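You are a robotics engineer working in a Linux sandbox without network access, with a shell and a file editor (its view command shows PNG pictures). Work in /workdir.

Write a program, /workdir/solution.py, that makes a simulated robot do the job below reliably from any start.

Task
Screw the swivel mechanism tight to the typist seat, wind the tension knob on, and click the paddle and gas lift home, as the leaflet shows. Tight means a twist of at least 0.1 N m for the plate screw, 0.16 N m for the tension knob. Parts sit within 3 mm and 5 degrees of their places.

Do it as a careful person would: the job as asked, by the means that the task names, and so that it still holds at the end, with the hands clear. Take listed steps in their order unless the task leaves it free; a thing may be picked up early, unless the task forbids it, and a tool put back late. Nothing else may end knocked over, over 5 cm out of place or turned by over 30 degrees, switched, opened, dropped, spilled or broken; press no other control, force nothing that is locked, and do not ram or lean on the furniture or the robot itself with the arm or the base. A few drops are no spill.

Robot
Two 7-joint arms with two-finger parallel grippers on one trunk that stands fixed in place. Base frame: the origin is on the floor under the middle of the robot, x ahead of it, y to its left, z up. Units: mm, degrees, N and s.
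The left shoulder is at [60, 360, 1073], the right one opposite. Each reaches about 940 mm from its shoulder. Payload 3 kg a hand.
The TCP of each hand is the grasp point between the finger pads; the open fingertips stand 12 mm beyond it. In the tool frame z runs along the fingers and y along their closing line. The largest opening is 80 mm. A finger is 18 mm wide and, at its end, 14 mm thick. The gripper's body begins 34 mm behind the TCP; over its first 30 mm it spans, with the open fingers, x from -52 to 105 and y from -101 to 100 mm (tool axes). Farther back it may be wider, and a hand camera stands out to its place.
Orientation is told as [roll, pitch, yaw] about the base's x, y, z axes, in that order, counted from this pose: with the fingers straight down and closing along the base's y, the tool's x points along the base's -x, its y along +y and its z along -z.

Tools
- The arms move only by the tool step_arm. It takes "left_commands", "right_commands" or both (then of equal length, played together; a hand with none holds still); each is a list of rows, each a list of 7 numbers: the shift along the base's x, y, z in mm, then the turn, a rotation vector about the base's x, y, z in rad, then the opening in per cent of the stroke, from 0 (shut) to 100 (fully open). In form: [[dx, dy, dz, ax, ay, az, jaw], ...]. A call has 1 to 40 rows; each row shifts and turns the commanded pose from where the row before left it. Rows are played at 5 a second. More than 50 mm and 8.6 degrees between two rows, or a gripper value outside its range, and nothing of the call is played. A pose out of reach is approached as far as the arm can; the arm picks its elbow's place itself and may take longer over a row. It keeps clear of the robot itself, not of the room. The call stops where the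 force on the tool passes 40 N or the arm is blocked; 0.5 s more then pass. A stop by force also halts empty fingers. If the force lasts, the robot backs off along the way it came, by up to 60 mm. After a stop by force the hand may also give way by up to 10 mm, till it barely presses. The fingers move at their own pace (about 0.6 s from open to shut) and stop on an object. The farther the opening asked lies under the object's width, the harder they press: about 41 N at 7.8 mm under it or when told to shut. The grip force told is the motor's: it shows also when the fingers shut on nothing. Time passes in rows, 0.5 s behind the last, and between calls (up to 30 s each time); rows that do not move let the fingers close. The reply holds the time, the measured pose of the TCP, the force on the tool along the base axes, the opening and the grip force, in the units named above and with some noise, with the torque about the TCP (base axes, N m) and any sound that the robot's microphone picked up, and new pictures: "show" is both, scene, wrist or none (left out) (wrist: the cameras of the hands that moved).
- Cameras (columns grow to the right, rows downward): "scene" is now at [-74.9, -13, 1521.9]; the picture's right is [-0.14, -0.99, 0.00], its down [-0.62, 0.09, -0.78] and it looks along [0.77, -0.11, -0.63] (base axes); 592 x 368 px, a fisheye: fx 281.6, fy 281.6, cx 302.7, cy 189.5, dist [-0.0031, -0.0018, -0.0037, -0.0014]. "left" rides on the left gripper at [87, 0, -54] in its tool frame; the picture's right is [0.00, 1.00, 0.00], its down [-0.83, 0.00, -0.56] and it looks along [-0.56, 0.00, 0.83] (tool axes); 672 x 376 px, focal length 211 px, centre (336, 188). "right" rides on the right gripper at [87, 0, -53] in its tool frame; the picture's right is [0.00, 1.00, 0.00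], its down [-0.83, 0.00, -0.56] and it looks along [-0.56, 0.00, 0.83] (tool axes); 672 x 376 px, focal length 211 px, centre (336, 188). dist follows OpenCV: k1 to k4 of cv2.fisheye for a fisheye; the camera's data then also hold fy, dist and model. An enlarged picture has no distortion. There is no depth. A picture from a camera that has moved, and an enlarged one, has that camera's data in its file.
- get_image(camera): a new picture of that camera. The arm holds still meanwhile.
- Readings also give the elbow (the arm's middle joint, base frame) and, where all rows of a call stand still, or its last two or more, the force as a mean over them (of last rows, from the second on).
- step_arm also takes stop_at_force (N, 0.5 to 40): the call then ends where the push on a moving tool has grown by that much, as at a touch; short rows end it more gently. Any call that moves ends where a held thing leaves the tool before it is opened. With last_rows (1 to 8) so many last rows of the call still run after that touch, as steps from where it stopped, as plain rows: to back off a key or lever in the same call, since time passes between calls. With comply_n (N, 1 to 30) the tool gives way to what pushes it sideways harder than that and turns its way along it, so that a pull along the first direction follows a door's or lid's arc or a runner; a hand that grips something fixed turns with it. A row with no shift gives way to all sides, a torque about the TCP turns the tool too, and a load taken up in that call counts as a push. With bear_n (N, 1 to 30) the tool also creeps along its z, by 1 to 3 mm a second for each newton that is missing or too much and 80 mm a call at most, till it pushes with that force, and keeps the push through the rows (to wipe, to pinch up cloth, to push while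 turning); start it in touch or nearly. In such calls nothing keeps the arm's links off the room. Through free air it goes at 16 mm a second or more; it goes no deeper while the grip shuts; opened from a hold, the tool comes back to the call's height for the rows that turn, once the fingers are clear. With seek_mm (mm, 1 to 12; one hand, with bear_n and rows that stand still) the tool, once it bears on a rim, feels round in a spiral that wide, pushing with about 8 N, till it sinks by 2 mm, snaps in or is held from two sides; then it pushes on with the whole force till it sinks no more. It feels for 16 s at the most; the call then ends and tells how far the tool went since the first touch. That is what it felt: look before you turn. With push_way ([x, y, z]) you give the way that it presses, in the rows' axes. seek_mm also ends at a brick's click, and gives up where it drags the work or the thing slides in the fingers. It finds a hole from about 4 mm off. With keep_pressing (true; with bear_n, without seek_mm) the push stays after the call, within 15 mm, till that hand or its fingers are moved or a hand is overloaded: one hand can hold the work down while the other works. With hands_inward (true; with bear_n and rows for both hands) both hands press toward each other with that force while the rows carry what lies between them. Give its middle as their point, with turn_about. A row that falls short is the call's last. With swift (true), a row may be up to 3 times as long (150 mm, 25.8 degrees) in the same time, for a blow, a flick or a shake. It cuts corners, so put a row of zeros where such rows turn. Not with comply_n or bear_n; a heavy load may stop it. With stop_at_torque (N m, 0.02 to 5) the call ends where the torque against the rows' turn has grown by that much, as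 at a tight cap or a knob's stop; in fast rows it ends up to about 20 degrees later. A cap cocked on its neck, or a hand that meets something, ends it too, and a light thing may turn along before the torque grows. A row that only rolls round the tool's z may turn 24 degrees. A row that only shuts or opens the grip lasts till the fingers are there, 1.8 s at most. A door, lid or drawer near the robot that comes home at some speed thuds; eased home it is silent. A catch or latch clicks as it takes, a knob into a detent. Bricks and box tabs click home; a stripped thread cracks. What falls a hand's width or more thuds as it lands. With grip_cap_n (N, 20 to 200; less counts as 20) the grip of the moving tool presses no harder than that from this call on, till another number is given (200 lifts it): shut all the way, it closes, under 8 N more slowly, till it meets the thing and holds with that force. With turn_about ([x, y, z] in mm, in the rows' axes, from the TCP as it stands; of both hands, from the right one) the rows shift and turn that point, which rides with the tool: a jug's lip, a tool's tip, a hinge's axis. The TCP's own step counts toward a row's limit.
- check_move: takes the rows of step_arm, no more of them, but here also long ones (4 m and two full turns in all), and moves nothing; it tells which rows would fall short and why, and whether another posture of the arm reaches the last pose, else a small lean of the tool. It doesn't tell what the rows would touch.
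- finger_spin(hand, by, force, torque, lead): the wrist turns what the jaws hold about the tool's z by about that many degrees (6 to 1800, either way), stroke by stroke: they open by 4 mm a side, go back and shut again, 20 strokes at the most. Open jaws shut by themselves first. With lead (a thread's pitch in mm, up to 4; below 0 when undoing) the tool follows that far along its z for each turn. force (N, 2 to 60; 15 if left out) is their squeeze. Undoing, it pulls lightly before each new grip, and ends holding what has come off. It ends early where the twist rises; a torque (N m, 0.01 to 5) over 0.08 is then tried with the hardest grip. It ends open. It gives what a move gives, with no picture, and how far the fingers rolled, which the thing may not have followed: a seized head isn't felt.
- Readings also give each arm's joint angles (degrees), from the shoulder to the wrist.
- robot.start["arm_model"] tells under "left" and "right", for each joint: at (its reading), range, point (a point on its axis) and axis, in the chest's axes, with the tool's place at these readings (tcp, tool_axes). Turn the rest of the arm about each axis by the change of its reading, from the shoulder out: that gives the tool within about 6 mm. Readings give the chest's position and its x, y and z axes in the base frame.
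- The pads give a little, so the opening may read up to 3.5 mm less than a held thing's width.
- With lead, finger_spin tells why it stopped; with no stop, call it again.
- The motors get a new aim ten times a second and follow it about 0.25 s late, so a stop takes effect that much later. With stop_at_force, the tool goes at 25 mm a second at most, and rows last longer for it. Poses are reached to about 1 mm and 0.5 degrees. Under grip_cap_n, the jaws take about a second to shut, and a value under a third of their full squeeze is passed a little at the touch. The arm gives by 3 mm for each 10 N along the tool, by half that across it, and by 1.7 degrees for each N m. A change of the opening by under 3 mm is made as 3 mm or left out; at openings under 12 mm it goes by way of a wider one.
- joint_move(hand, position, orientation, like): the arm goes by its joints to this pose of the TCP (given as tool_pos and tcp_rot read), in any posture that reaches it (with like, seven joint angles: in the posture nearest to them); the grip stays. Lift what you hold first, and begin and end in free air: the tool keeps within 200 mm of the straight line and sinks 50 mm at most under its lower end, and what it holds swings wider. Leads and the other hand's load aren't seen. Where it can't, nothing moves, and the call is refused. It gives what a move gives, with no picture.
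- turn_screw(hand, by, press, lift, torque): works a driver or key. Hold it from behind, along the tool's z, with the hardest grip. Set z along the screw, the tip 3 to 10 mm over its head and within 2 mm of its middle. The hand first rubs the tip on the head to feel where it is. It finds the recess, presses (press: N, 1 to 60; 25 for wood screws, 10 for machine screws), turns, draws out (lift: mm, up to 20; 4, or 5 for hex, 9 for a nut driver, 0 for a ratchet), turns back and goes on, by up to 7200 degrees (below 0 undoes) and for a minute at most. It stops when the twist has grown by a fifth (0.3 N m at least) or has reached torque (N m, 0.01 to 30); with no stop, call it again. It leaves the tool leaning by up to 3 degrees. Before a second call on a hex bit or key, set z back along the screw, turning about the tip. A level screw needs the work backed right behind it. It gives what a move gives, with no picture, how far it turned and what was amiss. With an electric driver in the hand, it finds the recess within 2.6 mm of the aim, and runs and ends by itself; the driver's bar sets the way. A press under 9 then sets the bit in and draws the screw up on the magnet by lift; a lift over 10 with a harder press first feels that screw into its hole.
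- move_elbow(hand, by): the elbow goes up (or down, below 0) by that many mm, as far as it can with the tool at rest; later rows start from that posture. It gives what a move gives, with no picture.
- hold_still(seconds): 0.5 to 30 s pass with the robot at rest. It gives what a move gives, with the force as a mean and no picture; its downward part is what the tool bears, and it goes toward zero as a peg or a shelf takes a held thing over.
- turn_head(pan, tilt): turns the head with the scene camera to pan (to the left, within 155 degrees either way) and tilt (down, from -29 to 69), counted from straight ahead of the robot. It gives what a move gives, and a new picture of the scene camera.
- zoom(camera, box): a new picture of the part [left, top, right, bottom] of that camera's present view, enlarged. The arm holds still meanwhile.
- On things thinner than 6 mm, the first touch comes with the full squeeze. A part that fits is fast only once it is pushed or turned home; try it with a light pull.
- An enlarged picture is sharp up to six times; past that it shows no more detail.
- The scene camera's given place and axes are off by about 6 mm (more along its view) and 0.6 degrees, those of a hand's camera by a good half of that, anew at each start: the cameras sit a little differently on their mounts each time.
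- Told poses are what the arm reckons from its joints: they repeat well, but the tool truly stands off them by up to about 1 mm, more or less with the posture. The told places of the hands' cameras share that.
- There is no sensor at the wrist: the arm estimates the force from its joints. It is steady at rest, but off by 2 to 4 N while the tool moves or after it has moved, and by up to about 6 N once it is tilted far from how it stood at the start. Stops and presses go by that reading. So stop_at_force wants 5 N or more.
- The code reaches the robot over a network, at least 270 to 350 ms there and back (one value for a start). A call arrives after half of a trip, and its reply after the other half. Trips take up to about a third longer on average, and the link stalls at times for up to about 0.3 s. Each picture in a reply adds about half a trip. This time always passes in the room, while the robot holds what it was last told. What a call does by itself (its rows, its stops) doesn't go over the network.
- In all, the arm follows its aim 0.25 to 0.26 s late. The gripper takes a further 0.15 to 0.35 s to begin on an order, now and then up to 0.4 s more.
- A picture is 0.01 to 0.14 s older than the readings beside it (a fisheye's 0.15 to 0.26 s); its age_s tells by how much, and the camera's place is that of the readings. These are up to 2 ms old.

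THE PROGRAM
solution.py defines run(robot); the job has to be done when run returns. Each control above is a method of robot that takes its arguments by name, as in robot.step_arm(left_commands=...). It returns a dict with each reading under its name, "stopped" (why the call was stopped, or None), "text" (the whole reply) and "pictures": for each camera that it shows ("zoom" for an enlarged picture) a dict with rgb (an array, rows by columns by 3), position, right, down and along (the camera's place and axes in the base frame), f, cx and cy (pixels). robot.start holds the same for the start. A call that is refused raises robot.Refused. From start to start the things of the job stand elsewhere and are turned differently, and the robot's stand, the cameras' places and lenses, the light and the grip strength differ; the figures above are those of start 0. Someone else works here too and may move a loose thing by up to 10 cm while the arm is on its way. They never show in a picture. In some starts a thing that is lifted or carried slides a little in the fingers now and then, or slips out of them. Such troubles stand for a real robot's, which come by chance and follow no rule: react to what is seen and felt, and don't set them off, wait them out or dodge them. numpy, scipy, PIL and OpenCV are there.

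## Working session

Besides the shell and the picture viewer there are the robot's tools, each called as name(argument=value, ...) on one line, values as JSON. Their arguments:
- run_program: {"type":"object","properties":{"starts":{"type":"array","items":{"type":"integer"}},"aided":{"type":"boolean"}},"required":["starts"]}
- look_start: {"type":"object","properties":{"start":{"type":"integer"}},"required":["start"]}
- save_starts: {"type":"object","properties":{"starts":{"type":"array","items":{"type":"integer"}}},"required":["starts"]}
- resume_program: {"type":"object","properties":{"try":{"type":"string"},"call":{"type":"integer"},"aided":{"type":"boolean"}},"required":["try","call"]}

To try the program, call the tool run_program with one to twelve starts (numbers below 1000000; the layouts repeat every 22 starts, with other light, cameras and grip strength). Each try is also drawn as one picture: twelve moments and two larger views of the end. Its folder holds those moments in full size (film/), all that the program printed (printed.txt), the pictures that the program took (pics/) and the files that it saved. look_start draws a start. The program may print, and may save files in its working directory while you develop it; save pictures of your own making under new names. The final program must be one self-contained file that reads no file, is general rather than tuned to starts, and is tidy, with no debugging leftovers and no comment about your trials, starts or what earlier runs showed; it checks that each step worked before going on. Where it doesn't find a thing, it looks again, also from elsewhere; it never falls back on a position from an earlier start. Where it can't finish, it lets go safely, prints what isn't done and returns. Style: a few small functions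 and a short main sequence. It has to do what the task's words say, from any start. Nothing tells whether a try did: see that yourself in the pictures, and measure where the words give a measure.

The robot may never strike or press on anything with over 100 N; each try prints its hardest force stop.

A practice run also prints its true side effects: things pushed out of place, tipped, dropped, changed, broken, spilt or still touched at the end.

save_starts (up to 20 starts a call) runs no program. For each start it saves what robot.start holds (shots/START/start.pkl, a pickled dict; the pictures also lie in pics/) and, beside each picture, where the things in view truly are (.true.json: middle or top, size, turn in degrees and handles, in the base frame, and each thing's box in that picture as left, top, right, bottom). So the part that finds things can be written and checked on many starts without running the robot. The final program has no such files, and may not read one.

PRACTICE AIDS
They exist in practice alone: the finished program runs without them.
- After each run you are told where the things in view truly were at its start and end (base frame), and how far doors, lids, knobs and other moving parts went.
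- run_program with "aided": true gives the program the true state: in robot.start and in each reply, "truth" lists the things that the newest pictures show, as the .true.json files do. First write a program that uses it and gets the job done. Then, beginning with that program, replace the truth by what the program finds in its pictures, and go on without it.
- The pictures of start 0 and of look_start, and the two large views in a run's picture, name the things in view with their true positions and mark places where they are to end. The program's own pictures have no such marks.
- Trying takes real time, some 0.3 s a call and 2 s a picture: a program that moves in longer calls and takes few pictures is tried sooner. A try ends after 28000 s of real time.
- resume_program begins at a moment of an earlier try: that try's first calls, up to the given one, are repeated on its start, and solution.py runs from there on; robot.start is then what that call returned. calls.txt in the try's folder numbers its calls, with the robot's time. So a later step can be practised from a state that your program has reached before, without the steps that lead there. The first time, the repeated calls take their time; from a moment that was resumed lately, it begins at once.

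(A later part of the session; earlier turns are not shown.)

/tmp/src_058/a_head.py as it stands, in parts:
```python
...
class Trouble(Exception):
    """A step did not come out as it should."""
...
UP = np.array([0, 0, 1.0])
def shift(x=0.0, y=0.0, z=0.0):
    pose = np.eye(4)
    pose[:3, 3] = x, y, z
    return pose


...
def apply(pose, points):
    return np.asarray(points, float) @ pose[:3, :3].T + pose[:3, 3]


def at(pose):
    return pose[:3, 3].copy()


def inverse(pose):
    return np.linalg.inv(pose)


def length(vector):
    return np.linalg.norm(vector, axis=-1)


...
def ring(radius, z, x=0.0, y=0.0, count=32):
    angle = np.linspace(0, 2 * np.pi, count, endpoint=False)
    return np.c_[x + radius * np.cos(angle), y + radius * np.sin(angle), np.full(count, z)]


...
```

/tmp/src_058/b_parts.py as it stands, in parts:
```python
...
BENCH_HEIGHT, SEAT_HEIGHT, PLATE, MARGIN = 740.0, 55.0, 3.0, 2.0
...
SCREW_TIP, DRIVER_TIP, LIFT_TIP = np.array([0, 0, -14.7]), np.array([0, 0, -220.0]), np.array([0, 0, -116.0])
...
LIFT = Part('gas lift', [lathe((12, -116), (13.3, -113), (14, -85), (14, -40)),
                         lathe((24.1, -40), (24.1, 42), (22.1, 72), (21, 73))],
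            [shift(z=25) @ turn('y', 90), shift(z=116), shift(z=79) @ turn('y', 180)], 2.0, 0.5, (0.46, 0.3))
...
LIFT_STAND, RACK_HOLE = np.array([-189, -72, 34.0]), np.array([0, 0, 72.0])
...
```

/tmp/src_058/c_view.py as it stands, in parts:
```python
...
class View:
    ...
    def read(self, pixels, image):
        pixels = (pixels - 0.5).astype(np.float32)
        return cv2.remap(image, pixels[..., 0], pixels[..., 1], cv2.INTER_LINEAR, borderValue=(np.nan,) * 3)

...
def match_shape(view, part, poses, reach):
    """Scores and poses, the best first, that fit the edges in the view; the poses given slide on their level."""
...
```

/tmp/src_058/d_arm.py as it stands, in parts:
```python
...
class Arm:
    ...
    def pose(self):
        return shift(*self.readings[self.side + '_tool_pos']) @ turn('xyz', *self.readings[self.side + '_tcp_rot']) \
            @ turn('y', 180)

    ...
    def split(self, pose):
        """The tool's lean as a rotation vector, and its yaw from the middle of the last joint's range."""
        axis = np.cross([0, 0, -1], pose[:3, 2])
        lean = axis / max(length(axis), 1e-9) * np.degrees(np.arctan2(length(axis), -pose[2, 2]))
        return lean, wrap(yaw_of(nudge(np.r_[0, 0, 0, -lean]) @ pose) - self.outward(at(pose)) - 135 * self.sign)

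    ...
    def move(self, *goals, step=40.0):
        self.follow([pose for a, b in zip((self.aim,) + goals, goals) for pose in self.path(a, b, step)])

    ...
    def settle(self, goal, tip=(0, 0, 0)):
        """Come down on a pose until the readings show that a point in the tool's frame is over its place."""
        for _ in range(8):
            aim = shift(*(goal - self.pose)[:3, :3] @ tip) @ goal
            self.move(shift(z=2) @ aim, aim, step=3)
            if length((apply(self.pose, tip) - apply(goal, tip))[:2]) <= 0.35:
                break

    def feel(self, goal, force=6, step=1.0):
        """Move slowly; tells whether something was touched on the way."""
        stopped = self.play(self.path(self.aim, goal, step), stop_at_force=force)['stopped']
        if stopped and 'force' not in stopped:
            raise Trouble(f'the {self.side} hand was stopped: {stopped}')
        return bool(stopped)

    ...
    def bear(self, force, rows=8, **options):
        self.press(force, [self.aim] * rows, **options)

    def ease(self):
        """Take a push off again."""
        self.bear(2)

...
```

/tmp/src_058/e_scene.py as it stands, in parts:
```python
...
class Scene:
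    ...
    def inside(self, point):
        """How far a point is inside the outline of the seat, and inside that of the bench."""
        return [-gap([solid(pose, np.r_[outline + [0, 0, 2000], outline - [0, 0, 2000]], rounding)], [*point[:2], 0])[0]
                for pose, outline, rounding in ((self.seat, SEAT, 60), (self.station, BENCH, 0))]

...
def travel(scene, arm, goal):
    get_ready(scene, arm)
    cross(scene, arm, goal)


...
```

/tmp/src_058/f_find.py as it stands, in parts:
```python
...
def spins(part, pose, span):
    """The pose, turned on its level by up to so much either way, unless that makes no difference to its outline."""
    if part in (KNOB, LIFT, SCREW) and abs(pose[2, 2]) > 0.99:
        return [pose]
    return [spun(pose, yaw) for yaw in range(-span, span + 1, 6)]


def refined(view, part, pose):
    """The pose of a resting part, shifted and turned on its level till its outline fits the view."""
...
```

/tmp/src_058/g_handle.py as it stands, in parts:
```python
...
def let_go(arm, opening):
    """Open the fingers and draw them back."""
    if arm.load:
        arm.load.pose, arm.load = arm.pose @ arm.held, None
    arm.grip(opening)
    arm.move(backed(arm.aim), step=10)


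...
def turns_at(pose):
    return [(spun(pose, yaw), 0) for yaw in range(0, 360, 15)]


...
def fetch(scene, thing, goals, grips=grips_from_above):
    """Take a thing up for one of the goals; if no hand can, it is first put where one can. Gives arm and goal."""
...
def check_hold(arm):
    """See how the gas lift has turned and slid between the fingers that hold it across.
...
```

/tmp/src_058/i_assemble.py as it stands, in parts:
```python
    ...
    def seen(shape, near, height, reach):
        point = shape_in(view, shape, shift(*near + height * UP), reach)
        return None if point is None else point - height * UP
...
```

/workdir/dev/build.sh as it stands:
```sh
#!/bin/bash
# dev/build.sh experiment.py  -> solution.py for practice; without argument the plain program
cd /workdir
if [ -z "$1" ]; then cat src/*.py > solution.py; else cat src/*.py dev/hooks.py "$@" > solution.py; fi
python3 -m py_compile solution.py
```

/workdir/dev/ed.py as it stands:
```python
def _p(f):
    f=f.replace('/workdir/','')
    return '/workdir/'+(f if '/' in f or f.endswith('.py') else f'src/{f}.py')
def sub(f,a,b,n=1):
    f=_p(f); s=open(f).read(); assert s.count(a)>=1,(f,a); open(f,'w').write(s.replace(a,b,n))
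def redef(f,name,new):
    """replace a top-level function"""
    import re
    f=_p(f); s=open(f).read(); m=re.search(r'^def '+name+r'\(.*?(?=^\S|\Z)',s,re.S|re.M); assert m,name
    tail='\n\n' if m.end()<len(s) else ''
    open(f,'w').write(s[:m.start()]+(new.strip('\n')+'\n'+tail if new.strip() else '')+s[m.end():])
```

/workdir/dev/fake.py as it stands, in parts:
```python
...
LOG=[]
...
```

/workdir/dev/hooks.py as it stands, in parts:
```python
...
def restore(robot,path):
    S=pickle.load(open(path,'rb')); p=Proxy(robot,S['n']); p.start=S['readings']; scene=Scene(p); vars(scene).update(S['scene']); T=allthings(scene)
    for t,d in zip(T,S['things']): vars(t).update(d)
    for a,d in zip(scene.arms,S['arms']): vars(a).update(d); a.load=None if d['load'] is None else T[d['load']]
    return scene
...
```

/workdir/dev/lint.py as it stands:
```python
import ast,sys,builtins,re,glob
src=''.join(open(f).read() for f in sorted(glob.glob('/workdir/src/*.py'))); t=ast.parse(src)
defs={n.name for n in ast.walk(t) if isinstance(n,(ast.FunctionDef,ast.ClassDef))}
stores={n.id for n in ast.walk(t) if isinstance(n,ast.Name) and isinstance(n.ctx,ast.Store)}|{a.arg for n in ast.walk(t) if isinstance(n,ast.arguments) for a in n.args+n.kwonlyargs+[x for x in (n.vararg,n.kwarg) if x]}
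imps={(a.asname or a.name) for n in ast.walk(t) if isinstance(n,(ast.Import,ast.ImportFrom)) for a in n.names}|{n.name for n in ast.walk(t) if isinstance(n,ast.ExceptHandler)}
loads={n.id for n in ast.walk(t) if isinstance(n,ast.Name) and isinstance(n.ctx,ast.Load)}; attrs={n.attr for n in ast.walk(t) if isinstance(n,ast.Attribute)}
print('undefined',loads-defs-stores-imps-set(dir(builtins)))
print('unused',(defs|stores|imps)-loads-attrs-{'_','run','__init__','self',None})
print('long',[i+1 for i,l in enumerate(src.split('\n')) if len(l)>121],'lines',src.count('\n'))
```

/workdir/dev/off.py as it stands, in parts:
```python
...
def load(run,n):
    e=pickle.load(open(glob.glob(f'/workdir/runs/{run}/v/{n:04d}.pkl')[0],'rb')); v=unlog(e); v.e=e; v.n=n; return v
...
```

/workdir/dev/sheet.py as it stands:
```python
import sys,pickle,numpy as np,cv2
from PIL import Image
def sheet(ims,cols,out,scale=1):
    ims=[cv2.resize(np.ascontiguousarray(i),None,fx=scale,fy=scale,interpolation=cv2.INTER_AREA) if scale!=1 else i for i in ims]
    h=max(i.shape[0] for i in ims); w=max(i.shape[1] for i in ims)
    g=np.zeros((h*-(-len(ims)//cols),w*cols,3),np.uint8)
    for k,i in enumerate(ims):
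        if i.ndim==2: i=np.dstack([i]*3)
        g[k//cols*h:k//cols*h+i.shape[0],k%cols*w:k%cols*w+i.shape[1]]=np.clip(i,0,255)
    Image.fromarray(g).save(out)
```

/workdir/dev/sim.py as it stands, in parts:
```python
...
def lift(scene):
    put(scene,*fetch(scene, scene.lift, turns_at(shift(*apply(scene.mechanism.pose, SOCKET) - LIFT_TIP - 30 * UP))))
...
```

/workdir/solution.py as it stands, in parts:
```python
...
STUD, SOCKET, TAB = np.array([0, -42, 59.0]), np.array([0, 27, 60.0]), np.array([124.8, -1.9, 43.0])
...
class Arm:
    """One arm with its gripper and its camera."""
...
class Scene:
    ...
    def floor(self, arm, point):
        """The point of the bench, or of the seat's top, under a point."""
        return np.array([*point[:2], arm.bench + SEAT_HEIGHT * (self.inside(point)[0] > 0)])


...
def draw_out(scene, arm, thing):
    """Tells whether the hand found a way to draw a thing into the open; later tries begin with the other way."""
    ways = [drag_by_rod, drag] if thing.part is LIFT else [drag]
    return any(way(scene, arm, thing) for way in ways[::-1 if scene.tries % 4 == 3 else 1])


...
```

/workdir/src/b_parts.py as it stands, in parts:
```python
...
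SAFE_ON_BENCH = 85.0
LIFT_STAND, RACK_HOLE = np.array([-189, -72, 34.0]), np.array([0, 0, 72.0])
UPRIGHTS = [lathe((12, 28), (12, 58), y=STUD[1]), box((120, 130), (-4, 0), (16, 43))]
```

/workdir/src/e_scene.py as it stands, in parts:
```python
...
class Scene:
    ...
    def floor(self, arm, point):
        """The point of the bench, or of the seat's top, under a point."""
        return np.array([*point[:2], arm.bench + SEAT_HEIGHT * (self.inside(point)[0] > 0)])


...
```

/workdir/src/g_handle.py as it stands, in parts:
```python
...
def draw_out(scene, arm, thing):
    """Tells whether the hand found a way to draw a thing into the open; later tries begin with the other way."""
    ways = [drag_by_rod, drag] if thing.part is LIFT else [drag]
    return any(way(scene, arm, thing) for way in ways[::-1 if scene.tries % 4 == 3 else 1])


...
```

```bash
cd /workdir; grep -h "no longer where" runs/05[5678]*/printed.txt | sort | uniq -c; for f in runs/05[5678]*/printed.txt; do python3 - $f <<'E'
import sys,re,numpy as np
last={}
for l in open(sys.argv[1]):
    m=re.match(r' inspect \d+ (knob|paddle) True \[([^\]]*)\]',l)
    if l.startswith(' take'):
        for k in list(last):
            if k in l: del last[k]
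    if m:
        p=np.array(m[2].split(),float)
        if m[1] in last and np.linalg.norm(p-last[m[1]])>15:
            d=lambda c:round(np.linalg.norm(c+[0,0,14]-[60,360,1073]))
            print(sys.argv[1][5:17],m[1],last[m[1]][:2],'->',p[:2],round(np.linalg.norm(p-last[m[1]])),d(last[m[1]]),d(p))
        last[m[1]]=p
E
done; ls -d runs/05[5678]* | wc -l; grep -h "bear sink_lift" runs/056_start49/printed.txt runs/058_start86/printed.txt; grep -h "take right gas" runs/056_start49/printed.txt runs/058_start86/printed.txt
```

```text
      2 fit_lift: the gas lift is no longer where it was
      4 fit_paddle: the paddle is no longer where it was
      2 place_mechanism: the mechanism is no longer where it was
      1 wind_knob: the knob is no longer where it was
056_start54/ paddle [944.6 483.9] -> [874.4 413.8] 99 949 877
056_start56/ paddle [854.3 262.9] -> [837.2 360.7] 99 862 840
057_start57/ knob [908.2 341.2] -> [877.9 354.5] 33 907 878
057_start58/ paddle [881.2 439.1] -> [850.  379.5] 67 885 852
057_start73/ knob [699.9 444.4] -> [586.9 113.9] 350 709 663
058_start100 paddle [880.6 277.9] -> [845.  330.4] 63 884 848
058_start76/ knob [944.4 364.4] -> [1001.3  435.4] 91 940 997
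37
   bear sink_lift 10 [ 616.8 -334.6  869.1] [1.3 1.4 3.4]
   bear sink_lift 10 [ 688.6    8.6 1004. ] [1.1 0.8 3.6]
   bear sink_lift 10 [ 610.8 -230.7  879.4] [-2.   3.1  3.5]
   bear sink_lift 10 [ 672.1   72.6 1005.6] [-0.3 -2.1  3.8]
 take right gas lift [ 528.8 -400.8  765.4] y169.9 lean [-0.  0.] cost 0.0 w 47.7 # 165
 take right gas lift [ 620.7 -335.4  856.4] y-60.2 lean [-0.  0.] cost 0.0 w 46.7 # 581
 take right gas lift [ 691.6 -255.9  764.7] y-72.7 lean [ 19. -11.] cost 17.5 w 47.7 # 157
 take right gas lift [ 688.3 -256.2  764.7] y-73.5 lean [  4. -15.] cost 13.3 w 47.4 # 202
 take right gas lift [ 617.  -235.4  855.7] y-60.0 lean [15.  3.] cost 7.7 w 46.4 # 228
 take right gas lift [ 884.7 -218.9  855.7] y-165.0 lean [ -1. -15.] cost 7.5 w 46.4 # 659
```

```bash
cd /workdir; cat > /tmp/e.py <<'E'
exec(open('/workdir/dev/ed.py').read())
sub('b_parts',"LIFT_STAND, RACK_HOLE = np.array([-189, -72, 34.0]), np.array([0, 0, 72.0])",
 "LIFT_STAND, STAND_FLOOR, RACK_HOLE = np.array([-189, -72, 34.0]), 6.0, np.array([0, 0, 72.0])")
sub('e_scene','''        """The point of the bench, or of the seat's top, under a point."""
        return np.array([*point[:2], arm.bench + SEAT_HEIGHT * (self.inside(point)[0] > 0)])''',
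'''        """The point under a point: on the bench, on the seat's top, or in the hole of the gas lift's stand."""
        in_stand = length(point[:2] - apply(self.station, LIFT_STAND)[:2]) < 20
        return np.array([*point[:2], arm.bench + SEAT_HEIGHT * (self.inside(point)[0] > 0) + STAND_FLOOR * in_stand])''')
redef('g_handle','sink_lift','''def probe_for_hole(arm, hand):
    """Lower the gas lift from the pose at which its tip meets a hole; if it lands on the rim, try round about.

    It is lifted between the tries, because it would swing in the fingers if its tip were dragged.
    """
    for spot in np.r_[[[0, 0, 0]], ring(3.3, 0, count=6), ring(6.1, 0, count=12)]:
        arm.settle(shift(*spot + 7 * UP) @ hand, apply(arm.held, LIFT_TIP))
        arm.feel(shift(z=-25) @ arm.aim)
        sunk = hand[2, 3] - arm.pose[2, 3]
        if sunk > 9:
            return
        arm.move(shift(z=sunk + 7) @ arm.aim, step=3)
    raise Trouble('the gas lift did not go into its hole')


def sink_lift(scene, mouth):
    """Stand the gas lift upright with its rod in the hole at a point."""
    arm, goal = fetch(scene, scene.lift, turns_at(shift(*mouth - LIFT_TIP - 30 * UP)))
    travel(scene, arm, shift(z=55) @ goal @ inverse(arm.held))
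    if abs(arm.held[2, 2]) < 0.7:
        check_hold(arm)
    hand = shift(z=30) @ goal @ inverse(arm.held)
    probe_for_hole(arm, hand)
    arm.bear(10, rows=15)
    arm.ease()
    if not 14 < hand[2, 3] - arm.pose[2, 3] < 48:
        raise Trouble('the gas lift did not go down in its hole')
    let_go(arm, 72)
''')
sub('g_handle','''    ways = [drag_by_rod, drag] if thing.part is LIFT else [drag]
''','''    ways = [drag] if thing.part is not LIFT else [drag_by_rod, drag] if abs(thing.pose[2, 2]) < 0.5 else []
''')
E
python3 /tmp/e.py; grep -n "mate(" src/*.py; for f in runs/05[678]*/printed.txt; do grep -B3 "bear sink_lift" $f | grep -h "mate gas\|bear sink" | tr -s ' ' | cut -c1-60 | tr '\n' ' ' ; echo; done | head -12
cat > /tmp/t71.py <<'E'
exec(open('/workdir/dev/off.py').read())
for run,ns,p in (('058_start71',(537,540),(614.8,-336.4,855.4)),('056_start49',(573,576),(615.9,-335,856.4))):
  for n in ns:
    v=load(run,n)
    for dz in (0,6):
        was=shift(*p)@shift(z=dz); seen=match_shape(v,LIFT,spins(LIFT,was,6),16)
        print(run,n,dz,round(seen[0][0],2),at(refined(v,LIFT,seen[0][1])))
E
python3 /tmp/t71.py
```

```text
src/g_handle.py:140:def mate(arm, hand, tip, least, most, widths):
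src/i_assemble.py:121:    mate(arm, level(*aim - SCREW_TIP, yaw_of(goal)) @ inverse(held), SCREW_TIP, 5, 10, (2.5, 2))
src/i_assemble.py:228:    mate(arm, hand, DRIVER_TIP, 45, 70, (3, 5))
src/j_finish.py:38:        mate(arm, hand, (0, 0, 0), 1.5, 15, (5,))
src/j_finish.py:80:        mate(arm, hand, (0, 0, 0), 5, 25, (4,))
 mate gas lift # 566 [ -0.4 -0.6 -19.2]  bear sink_lift 10 [656.8 6.3 946.2] [-3.4 0.6 3.6] 
 mate gas lift # 640 [ -1. 2.8 -26.5]  bear sink_lift 10 [680.9 38.7 950.2] [-1. -3.8 3.5] 
 mate gas lift # 614 [ 0. -0.4 -17.5]  bear sink_lift 10 [ 684.5 -84.4 1005.4] [1.1 1.1 3.6] 
 mate gas lift # 643 [ 0.8 1.5 -19.5]  bear sink_lift 10 [682.5 67.7 951.4] [-1.1 -4. 3.8] 
 mate gas lift # 172 [ 1. 1. -19.]  bear sink_lift 10 [ 616.8 -334.6 869.1] [1.3 1.4 3.4]  mate gas lift # 585 [ 1.1 -0.3 -19.4]  bear sink_lift 10 [ 688.6 8.6 1004. ] [1.1 0.8 3.6] 
 mate gas lift # 656 [ -3.8 -1.6 -26.7]  bear sink_lift 10 [670.5 76.1 960.3] [-2.3 0. 3.5] 
 mate gas lift # 563 [ 0. 0.7 -17.6]  bear sink_lift 10 [682.7 69.1 952.2] [-1.1 -4. 3. ] 
 mate gas lift # 571 [ 0.6 -0.1 -18.5]  bear sink_lift 10 [621.9 75.2 949.3] [ 1.5 -6.1 2.9] 
 mate gas lift # 728 [ 0.7 -0.1 -17.8]  bear sink_lift 10 [685. 70.9 950.4] [ 1. -0.6 3.3] 
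 mate gas lift # 558 [ 0.8 -0.4 -18.7]  bear sink_lift 10 [663.4 4. 961.1] [-4. -3.8 4.1] 

 mate gas lift # 626 [ -1. 6.8 -25.4]  bear sink_lift 10 [667. -18.8 966.7] [ 2.2 -2.7 2.7]  mate gas lift # 697 [ 0.1 0.5 -18.9]  bear sink_lift 10 [682.7 -29.6 948.2] [ 6.1 -1.6 5.4] 
058_start71 537 0 0.89 [ 614.81 -336.49  855.4 ]
058_start71 537 6 0.89 [ 615.34 -335.49  861.4 ]
058_start71 540 0 0.78 [ 622.29 -332.11  855.4 ]
058_start71 540 6 0.75 [ 615.46 -335.19  861.4 ]
056_start49 573 0 0.88 [ 616.65 -333.85  856.4 ]
056_start49 573 6 0.85 [ 615.39 -334.98  862.4 ]
056_start49 576 0 0.82 [ 621.71 -336.88  856.4 ]
056_start49 576 6 0.73 [ 614.18 -335.21  862.4 ]
```

```bash
cd /workdir; for d in runs/058_*; do echo $d $(stat -c %y $d/solution.py $d/ck_survey.pkl $d/printed.txt $d/film.png | cut -c12-19); done; grep -A12 "mate gas lift # 626" runs/056_start62/printed.txt | cut -c1-170; nproc; grep -B3 -A3 "#46 " runs/058_start70/printed.txt | cut -c1-250;  grep -B3 -A3 "#128 " runs/058_start68/printed.txt | cut -c1-250
```

```text
runs/058_start100 21:06:54 21:15:17 22:42:32 00:00:00
runs/058_start67 21:07:52 21:14:37 22:32:16 00:00:00
runs/058_start68 21:07:53 21:15:12 22:39:15 00:00:00
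runs/058_start69 21:07:55 21:15:32 22:34:05 00:00:00
runs/058_start70 21:07:53 21:15:32 22:47:31 00:00:00
runs/058_start71 21:07:21 21:15:02 22:51:13 00:00:00
runs/058_start72 21:06:54 21:14:06 22:29:02 00:00:00
runs/058_start74 21:07:22 21:14:53 22:35:03 00:00:00
runs/058_start75 21:07:23 21:14:11 22:41:20 00:00:00
runs/058_start76 21:06:53 21:13:49 22:15:21 00:00:00
runs/058_start77 21:06:54 21:14:21 22:43:21 00:00:00
runs/058_start86 21:07:22 21:14:59 22:51:47 00:00:00
  mate gas lift # 626 [ -1.    6.8 -25.4]
   bear sink_lift 10 [667.  -18.8 966.7] [ 2.2 -2.7  2.7]
   #629 step_arm > heard: thud
   #630 step_arm > heard: thud
 sunk [686.  -29.8 947.1] []
   feel touch_top # 633 False [-0.8  0.4  0.2] [ 1.9 -1.9  1.9]
TROUBLE # 633 touch_top < press_home < fit_lift
fit_lift: the gas lift was not felt in its place
 RECOVERED # 636
 inspect 638 mechanism True [660.2 -35.2 795.1] y-91.5 []
seat right [660.2 -35.7 795.1] y-92.0 []
 inspect 644 gas lift False [686.  -29.6 947.1] []
 inspect 648 gas lift False [ 665.  -210.6  911.1] []
2
 inspect 23 mechanism True [660.  386.  739.4] y44.4 []
 inspect 27 paddle True [931.9 404.  739.4] y111.3 []
 inspect 31 knob True [843.1 315.5 739.4] y0.0 []
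   #46 step_arm > stopped in row 35 (right hand): the force on the tool passed its limit at 40 N (the readings are from after the stop); the commanded pose is now the measured one
   feel calibrate # 46 True [-0.1  0.1 27.9] [ 0.1 -1.4  3.3]
calibrate right [ 0.3 -0.1  1. ] [-0.1, 0.13, -0.1] [719.1  71.3 795.3] y-88.7 []
driver [ 793.6 -207.6  740. ] []
 carried False left screw # 122
 carried False right screw # 122
 carried False left screw # 122
   #128 step_arm > stopped in row 9 (right hand): the force on the tool passed its limit at 40 N (the readings are from after the stop); the commanded pose is now the measured one
  both stopped in row 9 (right hand): the force on the tool passed its limit at 40 N (the readings are from after the stop); the commanded pose is now the measured one [651.  176.  783.7] [-1.4  0.7  0.7] [ 647.6 -193.7  787.8] [ 2.1  3.3 -1.8]
seat right [712.7 -15.  794.6] y-92.3 []
seat right [713.8   2.8 794.6] y-93.4 []
```

```bash
cd /workdir; for f in runs/05[678]*/printed.txt; do echo "$(echo $f | cut -c6-17) $(grep -E '^[a-z_]+: ' $f | sed 's/: the / /; s/^[a-z]*_//' | cut -c1-42 | uniq -c | tr -s ' ' | tr '\n' ';' | cut -c1-260) $(grep -c thud $f)thud $(grep CHECKPOINT $f | tail -1 | awk '{print $NF}')"; done; sed -n 560,563p runs/058_start75/calls.txt | cut -c1-200
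```

```text
056_start45/  1 screws fingers missed the screw; 0thud 1599.9
056_start46/  1 screws screw did not go into its place; 0thud 1771.6
056_start47/  1 screws right hand was stopped: stopped in ; 1thud 1735.6
056_start48/  1 screws: a screw did not go down tight; 0thud 1720.8
056_start49/  0thud 1599.5
056_start50/  1 survey left hand was stopped: stopped in r; 1 screws left hand did not get where it shou; 0thud 1749.3
056_start52/  0thud 1474.7
056_start53/  0thud 1585.6
056_start54/  1 screws: a screw did not go down tight; 2 screws bit of the driver was not seen; 1 paddle paddle is no longer where it was; 1 lift gas lift did not go into its place; 0thud 1988.8
056_start55/  1 paddle place for the paddle was not seen; 0thud 1659.8
056_start56/  1 paddle left hand was stopped: stopped in r; 1 paddle paddle is no longer where it was; 5 lift: no hand finds a way to bring the gas; 0thud 1773.9
056_start62/  3 screws fingers missed the driver; 1 screws bit of the driver was not seen; 1 screws driver did not go into its place; 1 lift gas lift was not felt in its place; 2thud 1998.5
057_start57/  1 lift gas lift did not go into its place; 0thud 1994.2
057_start58/  1 screws fingers missed the screw; 1 paddle paddle is no longer where it was; 0thud 1831.9
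057_start59/  0thud 1618.2
057_start60/  1 screws right hand was stopped: stopped in ; 1 mechanism left hand was stopped: stopped i; 1 lift right hand was stopped: stopped in ro; 0thud 1712.6
057_start61/  1 paddle left hand was stopped: stopped in r; 1 paddle paddle did not go on its tab; 1thud 1756.5
057_start63/  0thud 1617.1
057_start64/  1 screws screw was not found; 1 screws right hand did not get where it sho; 0thud 188.4
057_start65/  0thud 1603.5
057_start66/  2 screws right hand was stopped: stopped in ; 1 lift right hand was stopped: stopped in ro; 0thud 2066.6
057_start73/  1 paddle right hand was stopped: stopped in ; 0thud 1682.1
057_start78/  1 screws right hand was stopped: stopped in ; 1 screws: a screw could not be laid ready; 1 screws fingers missed the screw; 1 paddle left hand was stopped: stopped in r; 0thud 2361.1
057_start84/  0thud 1500.9
058_start100  1 screws fingers missed the screw; 1 paddle paddle is no longer where it was; 0thud 1871.5
058_start67/  1 screws fingers missed the screw; 0thud 1578.7
058_start68/  0thud 1737.7
058_start69/  1 screws right hand was stopped: stopped in ; 1 lift right hand was stopped: stopped in ro; 1thud 1592.4
058_start70/  0thud 1817.7
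058_start71/  1 lift gas lift did not go into its place; 1 lift fingers met something beside the gas ; 1 lift gas lift is no longer where it was; 3 lift fingers missed the gas lift; 1 lift gas lift is no longer where it was; 3 lift fingers missed the gas lift; 1thud 1499.0
058_start72/  1 screws fingers missed the screw; 1 mechanism mechanism is no longer where it ; 0thud 1528.9
058_start74/  1 screws left hand was stopped: stopped in r; 0thud 1646.4
058_start75/  1 mechanism mechanism is no longer where it ; 1 lift gas lift did not go into its place; 0thud 1678.8
058_start76/  1 knob knob is no longer where it was; 9 knob: no hand finds a way to bring the kno; 0thud 982.9
058_start77/  0thud 1838.7
058_start86/  1 screws gas lift did not go into its place; 0thud 1972.1
560 1487.3 s step_arm
561 1487.6 s zoom
562 1491.5 s step_arm
563 1493.5 s step_arm
```

```bash
cd /workdir; cat src/i_assemble.py
```

```text
# ---------------------------------------------------------------- the steps of the leaflet

def peer(scene, arm, k):
    """Look straight down at a hole of the plate.

    Gives whether a screw is in it, and where the hole and the insert's bore are seen (or None), on the seat's level.
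    A screw's head stands for both.
    """
    foot = apply(scene.mechanism.pose, HOLES[k])
    view = look(scene, arm, foot + PLATE * UP, 14)

    def seen(shape, near, height, reach):
        point = shape_in(view, shape, shift(*near + height * UP), reach)
        return None if point is None else point - height * UP
    head = seen(circle(5.25, 0.55), foot, PLATE + HEAD_OVER_PLATE + 2, 10)
    if head is not None:
        return True, head, head
    hole = seen(circle(4.2), foot, PLATE, 5)
    return False, hole, None if hole is None else seen(circle(2.8, 0.4), hole, -6, 3)


def misfit(scene, arm):
    """Measure plate and seat through the holes; gives how far a hole is from its insert at the worst."""
    _, holes, bores = zip(*(peer(scene, arm, k) for k in range(len(HOLES))))
    if any(hole is None for hole in holes):
        raise Trouble('a hole of the mechanism was not seen')
    plate = scene.mechanism.pose = fit_level(HOLES, np.array(holes))
    pairs = [each for each in zip(HOLES, holes, bores) if each[2] is not None]
    if len(pairs) < 3 or apart(plate, scene.seat, HOLES) > 4.5:
        return np.inf
    pattern, holes, bores = np.swapaxes(pairs, 0, 1)
    scene.seat = fit_level(pattern, bores) @ inverse(fit_level(pattern, holes)) @ plate
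    return apart(plate, scene.seat, HOLES)


def align(scene, arm, hand):
    """Grip the mechanism again at a pose of the hand and edge it over, till its holes lie over the inserts."""
    for allowed in np.linspace(1.0, 1.5, 7):
        find(scene, arm, scene.mechanism)
        if misfit(scene, arm) < allowed:
            scene.hold = inverse(scene.mechanism.pose) @ hand
            return
        off = (apply(scene.mechanism.pose, SOCKET) - at(hand))[:2]
        hand, arm.opening = shift(*off * (length(off) > 4)) @ hand, 60
        travel(scene, arm, backed(hand))
        arm.move(shift(z=4) @ hand, step=8)
        arm.settle(hand)
        arm.grip(0)
        arm.settle(scene.seat @ inverse(scene.mechanism.pose) @ arm.pose)
        hand, scene.mechanism.pose = arm.pose, scene.seat
        let_go(arm, 60)
    raise Trouble('the holes of the mechanism did not come over the inserts')


def place_mechanism(scene):
    """Set the mechanism on the seat; after two tries that failed it is taken off, to see the inserts again."""
    arm, mechanism = scene.left, scene.mechanism
    find(scene, arm, mechanism)
    if scene.inside(at(mechanism.pose))[0] > 0 and scene.tries % 2 == 0:
        set_aside(scene, mechanism)
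    if scene.inside(at(mechanism.pose))[0] < 0:
        find_seat(scene, arm)
    if pick(scene, arm, mechanism, [(scene.seat, 0)]) is None:
        raise Trouble('the hand finds no way to bring the mechanism to the seat')
    align(scene, arm, put(scene, arm, scene.seat))
    mechanism.fitted = True


def head_in(view, pose, known, stiffness):
    """The pose of an upright screw by the bright ring on its head; its place is best known along one way."""
    top, eye = apply(pose, HEAD_TOP), at(view.pose)
    image, grid = view.plan(view.light(), top, 17, 0.2)
    spots = round_spots(image, 0.2, (3.4, 4.3), (4.7, 6)) * (abs(grid - top).max(2) < 11)
    if spots.max() < 0.25:
        raise Trouble('the head of a screw was not seen')
    ray = grid.reshape(-1, 3)[spots.argmax()] - eye
    start = eye + ray * ((top - eye) @ known) / (ray @ known)
    ways = np.c_[view.pose[:3, :2], ray / length(ray)]

    def place(x):
        return shift(*start - top + ways @ x[:3]) @ pose @ shift(*HEAD_TOP) @ turn('yx', *x[3:]) @ shift(*-HEAD_TOP)
    rim = ring(HEAD_RING, HEAD_TOP[2])
    return fit_outline(view, [rim], place, [0, 0, stiffness, 0.01, 0.01], (0.8, 0.5, 0.4), bright=True)


def fetch_screw(scene, screw, k):
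    """Take a screw that lies ready by its head, in line with the fingers; gives the arm and the pose to bring it to."""
    hole = apply(scene.mechanism.pose, HOLES[k] + PLATE * UP)
    near = scene.nearer(hole)
    for arm in (near, scene.other(near)):
        lay_ready(scene, screw, arm)
        goal = pick(scene, arm, screw, turns_at(shift(*hole - SCREW_TIP - 4.5 * UP)), level_grips)
        if goal is not None:
            return arm, goal
    raise Trouble('no hand finds a way to bring a screw to its hole')


def right_screw(scene, arm, screw, hole, head):
    """Close the fingers on a screw that leans in a hole, which sets it upright; gives the pose that it then has."""
    screw.pose, arm.opening = shift(*hole + 11 * UP), 2 * length((head - hole)[:2]) + 19
    for off, flip in product((0, 15, -15, 30, -30), (90, -90)):
        hand = hand_at(hole + (FINGERTIP + 9) * UP, bearing(head - hole) + off + flip)
        if free(scene.solids(screw), arm, hand):
            travel(scene, arm, backed(hand))
            close_on(arm, screw, Grip(inverse(screw.pose) @ hand, arm.opening, (4, 13), 0))
            return screw.pose
    raise Trouble('the hand finds no way to a screw that leans')


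def insert_screw(scene, arm, goal, k, offset):
    """Guide the held screw through a hole of the plate into the bore, which lies by an offset from it."""
    hole = shift(*apply(scene.mechanism.pose, HOLES[k] + PLATE * UP))
    aim = sight(scene, arm, goal @ inverse(arm.held), circle(4.2), hole) + 0.6 * offset
    guess = arm.pose @ arm.held
    held = inverse(arm.pose) @ head_in(arm.shoot(at(guess), 14), guess, arm.pose[:3, 0], 0.1)
    if abs(held[1, 3]) > 2.5 or held[2, 2] > -0.97:
        raise Trouble('the screw sits askew in the fingers')
    arm.held = held
    mate(arm, level(*aim - SCREW_TIP, yaw_of(goal)) @ inverse(held), SCREW_TIP, 5, 10, (2.5, 2))
    let_go(arm, 22)


def set_screw(scene, k):
    """See to it that a screw stands upright in a hole."""
    near = scene.nearer(apply(scene.seat, HOLES[k]))
    find_seat(scene, near)
    for _ in range(6):
        foot = apply(scene.mechanism.pose, HOLES[k])
        screw = min((each for each in scene.screws if not each.fitted), key=lambda each: length(at(each.pose) - foot))
        filled, hole, bore = peer(scene, near, k)
        if filled and length(hole - foot) < 3.5:
            screw.pose, screw.fitted = shift(*hole + (PLATE + HEAD_OVER_PLATE) * UP), True
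            return
        if filled:
            insert_screw(scene, near, right_screw(scene, near, screw, foot + PLATE * UP, hole), k, np.zeros(3))
        elif hole is None:
            lay_ready(scene, screw, near)
        else:
            scene.move_seat(shift(*hole - foot) @ scene.seat)
            if bore is None or length(bore - hole) > 1.8:
                find_seat(scene, scene.left)
                align(scene, scene.left, scene.mechanism.pose @ scene.hold)
                find_seat(scene, near)
                bore = hole
            insert_screw(scene, *fetch_screw(scene, screw, k), k, bore - hole)
    raise Trouble('the screw does not stand in its hole')


def set_screws(scene):
    for k in np.argsort(apply(scene.seat, HOLES)[:, 1]):
        if all(length(at(screw.pose) - apply(scene.seat, HOLES[k])) > 30 for screw in scene.screws if screw.fitted):
            set_screw(scene, k)


def take_driver(scene):
    """The driver is held leaning, so that the camera sees its bit past the way bar."""
    arm, driver = scene.right, scene.driver
    find_driver(scene)
    tips = [at(screw.pose) + 15 * UP for screw in scene.screws]
    poses = [driver.pose] + [level(*tip - DRIVER_TIP, arm.outward(tip)) for tip in tips]
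    for lean in (17, 21, 25, 30):
        grip = Grip(hand_at((0, 0, -16), 180, lean), 64, (39, 54), 0)
        if all(arm.reaches(shift(z=rise) @ pose @ grip.pose) for pose in poses for rise in (0, 110)):
            arm.opening = grip.opening
            travel(scene, arm, shift(z=45) @ driver.pose @ grip.pose)
            close_on(arm, driver, grip)
            return arm.move(shift(z=90) @ arm.aim, step=10)
    raise Trouble('the driver cannot be brought to all of the screws')


def find_bit(scene, arm):
    """Hold the driver over the plain wood of its rack and see where its bit ends.

    A slip turns the driver about the fingers' closing line, so the bit stays midway between them.
    """
    for slip in (0, 6, -6, 12, -12):
        held = turn('y', slip) @ arm.held
        travel(scene, arm, shift(0, 20, 95) @ scene.driver.pose @ inverse(held))
        guess = arm.pose @ held @ shift(*DRIVER_TIP)
        view = arm.shoot(at(guess), 30)
        tips = [at(pose) for score, pose in match_shape(view, BIT, [guess], 20)
                if score > BIT.sure and abs(apply(inverse(arm.pose), at(pose))[1]) < 8.5]
        if tips:
            was, now = apply(inverse(arm.pose), [at(guess), min(tips, key=lambda tip: view.project(tip)[1])])
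            arm.held = nudge(np.r_[0, 0, 0, np.degrees(np.cross(was, now)) / (was @ was)]) @ held
            return
    raise Trouble('the bit of the driver was not seen')


def drive(scene, screw):
    """Press the driver on a screw till its clutch clicks, and note how far the screw has gone down.

    Without a click the bit has missed the recess or jumped out of it, and stands on the head or beside it.
    """
    arm = scene.right
    find_bit(scene, arm)

    def hand(top):
        return level(*top - DRIVER_TIP, arm.outward(top)) @ inverse(arm.held)
    travel(scene, arm, shift(z=28) @ hand(at(screw.pose)))
    seen = head_in(arm.shoot(at(screw.pose), 16), screw.pose, UP, 3)
    scene.move_seat(shift(*(apply(seen, HEAD_TOP) - at(screw.pose))[:2]) @ scene.seat)
    on_top = hand(apply(screw.pose, HEAD_TOP))
    arm.settle(shift(z=8) @ on_top, apply(arm.held, DRIVER_TIP))
    if arm.feel(shift(z=-17) @ arm.aim, force=5):
        scene.sounds.clear()
        for force in (16, 19):
            if not scene.heard('click'):
                arm.bear(force, rows=30)
        arm.ease()
        seated = arm.bench + SEAT_HEIGHT + PLATE + HEAD_SEATED
        proud = apply(arm.pose @ arm.held, DRIVER_TIP)[2] - HEAD_TOP[2] + RECESS * scene.heard('click') - seated
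        if proud > -3:
            screw.pose[2, 3] = np.clip(seated + proud, seated, screw.pose[2, 3])
        screw.fast = scene.heard('click') and proud < 2.5
    arm.move(shift(z=25) @ on_top, step=6)


def return_driver(scene):
    arm, mouth = scene.right, apply(scene.station, RACK_HOLE)
    find_bit(scene, arm)
    hole = shape_in(arm.shoot(mouth, 20), circle(4.7), shift(*mouth), 12)
    if hole is None:
        raise Trouble('the hole in the rack was not seen')
    hand = shift(*hole - DRIVER_TIP) @ inverse(arm.held)
    mate(arm, hand, DRIVER_TIP, 45, 70, (3, 5))
    arm.load = None
    arm.grip(64)
    arm.move(shift(z=55) @ arm.aim, step=10)


def drive_screws(scene):
    if not all(screw.fast for screw in scene.screws):
        find_seat(scene, scene.right)
        take_driver(scene)
        for screw in scene.screws * 5:
            if not screw.fast:
                drive(scene, screw)
        return_driver(scene)
    if not all(screw.fast for screw in scene.screws):
        raise Trouble('a screw did not go down tight')
```

```bash
cd /workdir; python3 dev/lint.py; cat > /tmp/t.py <<'E'
exec(open('/workdir/dev/fake.py').read())
scene=restore(None,'/workdir/runs/058_start71/ck_fit_paddle.pkl')
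arm=scene.right
print(scene.floor(arm,np.array([616,-335.,800])),scene.floor(arm,(650,-335)),scene.floor(arm,at(scene.seat)))
scene.lift.pose=shift(615.4,-335,861.4)
calls=[]
def feel(s,goal,**k):
    calls.append(at(s.pose).round(1)); 
    s.move(shift(z=-8)@s.aim if 1<len(calls)<6 else goal); return True
Arm.feel=feel
Arm.bear=lambda s,*a,**k:None
sink_lift(scene,apply(scene.mechanism.pose,SOCKET)); print(np.array(calls),LOG,at(scene.lift.pose),draw_out(scene,arm,scene.lift))
E
OMP_NUM_THREADS=1 python3 /tmp/t.py; OMP_NUM_THREADS=1 timeout 400 python3 dev/sim.py 5 3 r1 2>&1 | tail -5 | cut -c1-250; dev/build.sh; tail -3 solution.py; cp -r src /tmp/src_059
```

```text
undefined set()
unused set()
long [] lines 2000
[ 616.  -335.   745.4] [ 650.  -335.   739.4] [654.84   8.48 794.4 ]
[[ 615.4 -335.   967.8]
 [ 681.9    7.1 1039.5]
 [ 685.2    7.1 1039.6]
 [ 683.5    9.9 1039.7]
 [ 680.2    9.9 1039.7]
 [ 678.6    7.1 1039.7]] ['r:lift(0)'] [678.59   7.06 952.69] False
5 ok 11 r:s(3) r:s(21) r:s(8) r:s(9)|seat[-76   0]|l:knob(0)|l:paddle(10) l:paddle(7)|r:lift(0)
3 ok 10 r:s(0) r:s(0) r:s(4) r:s(14)|seat[-113    0]|l:knob(8) l:knob(0)|l:paddle(7)|r:lift(0)
r1 ok 13 r:s(29) r:s(22) r:s(6) r:s(39)|seat[-118    0]|l:knob(8) l:knob(0)|l:paddle(2)|r:lift(0)
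        attempt(scene, recover)
    attempt(scene, stand_clear)
    print('Not done: ' + '; '.join(words for words, _ in steps) if steps else 'The seat is assembled.')
```

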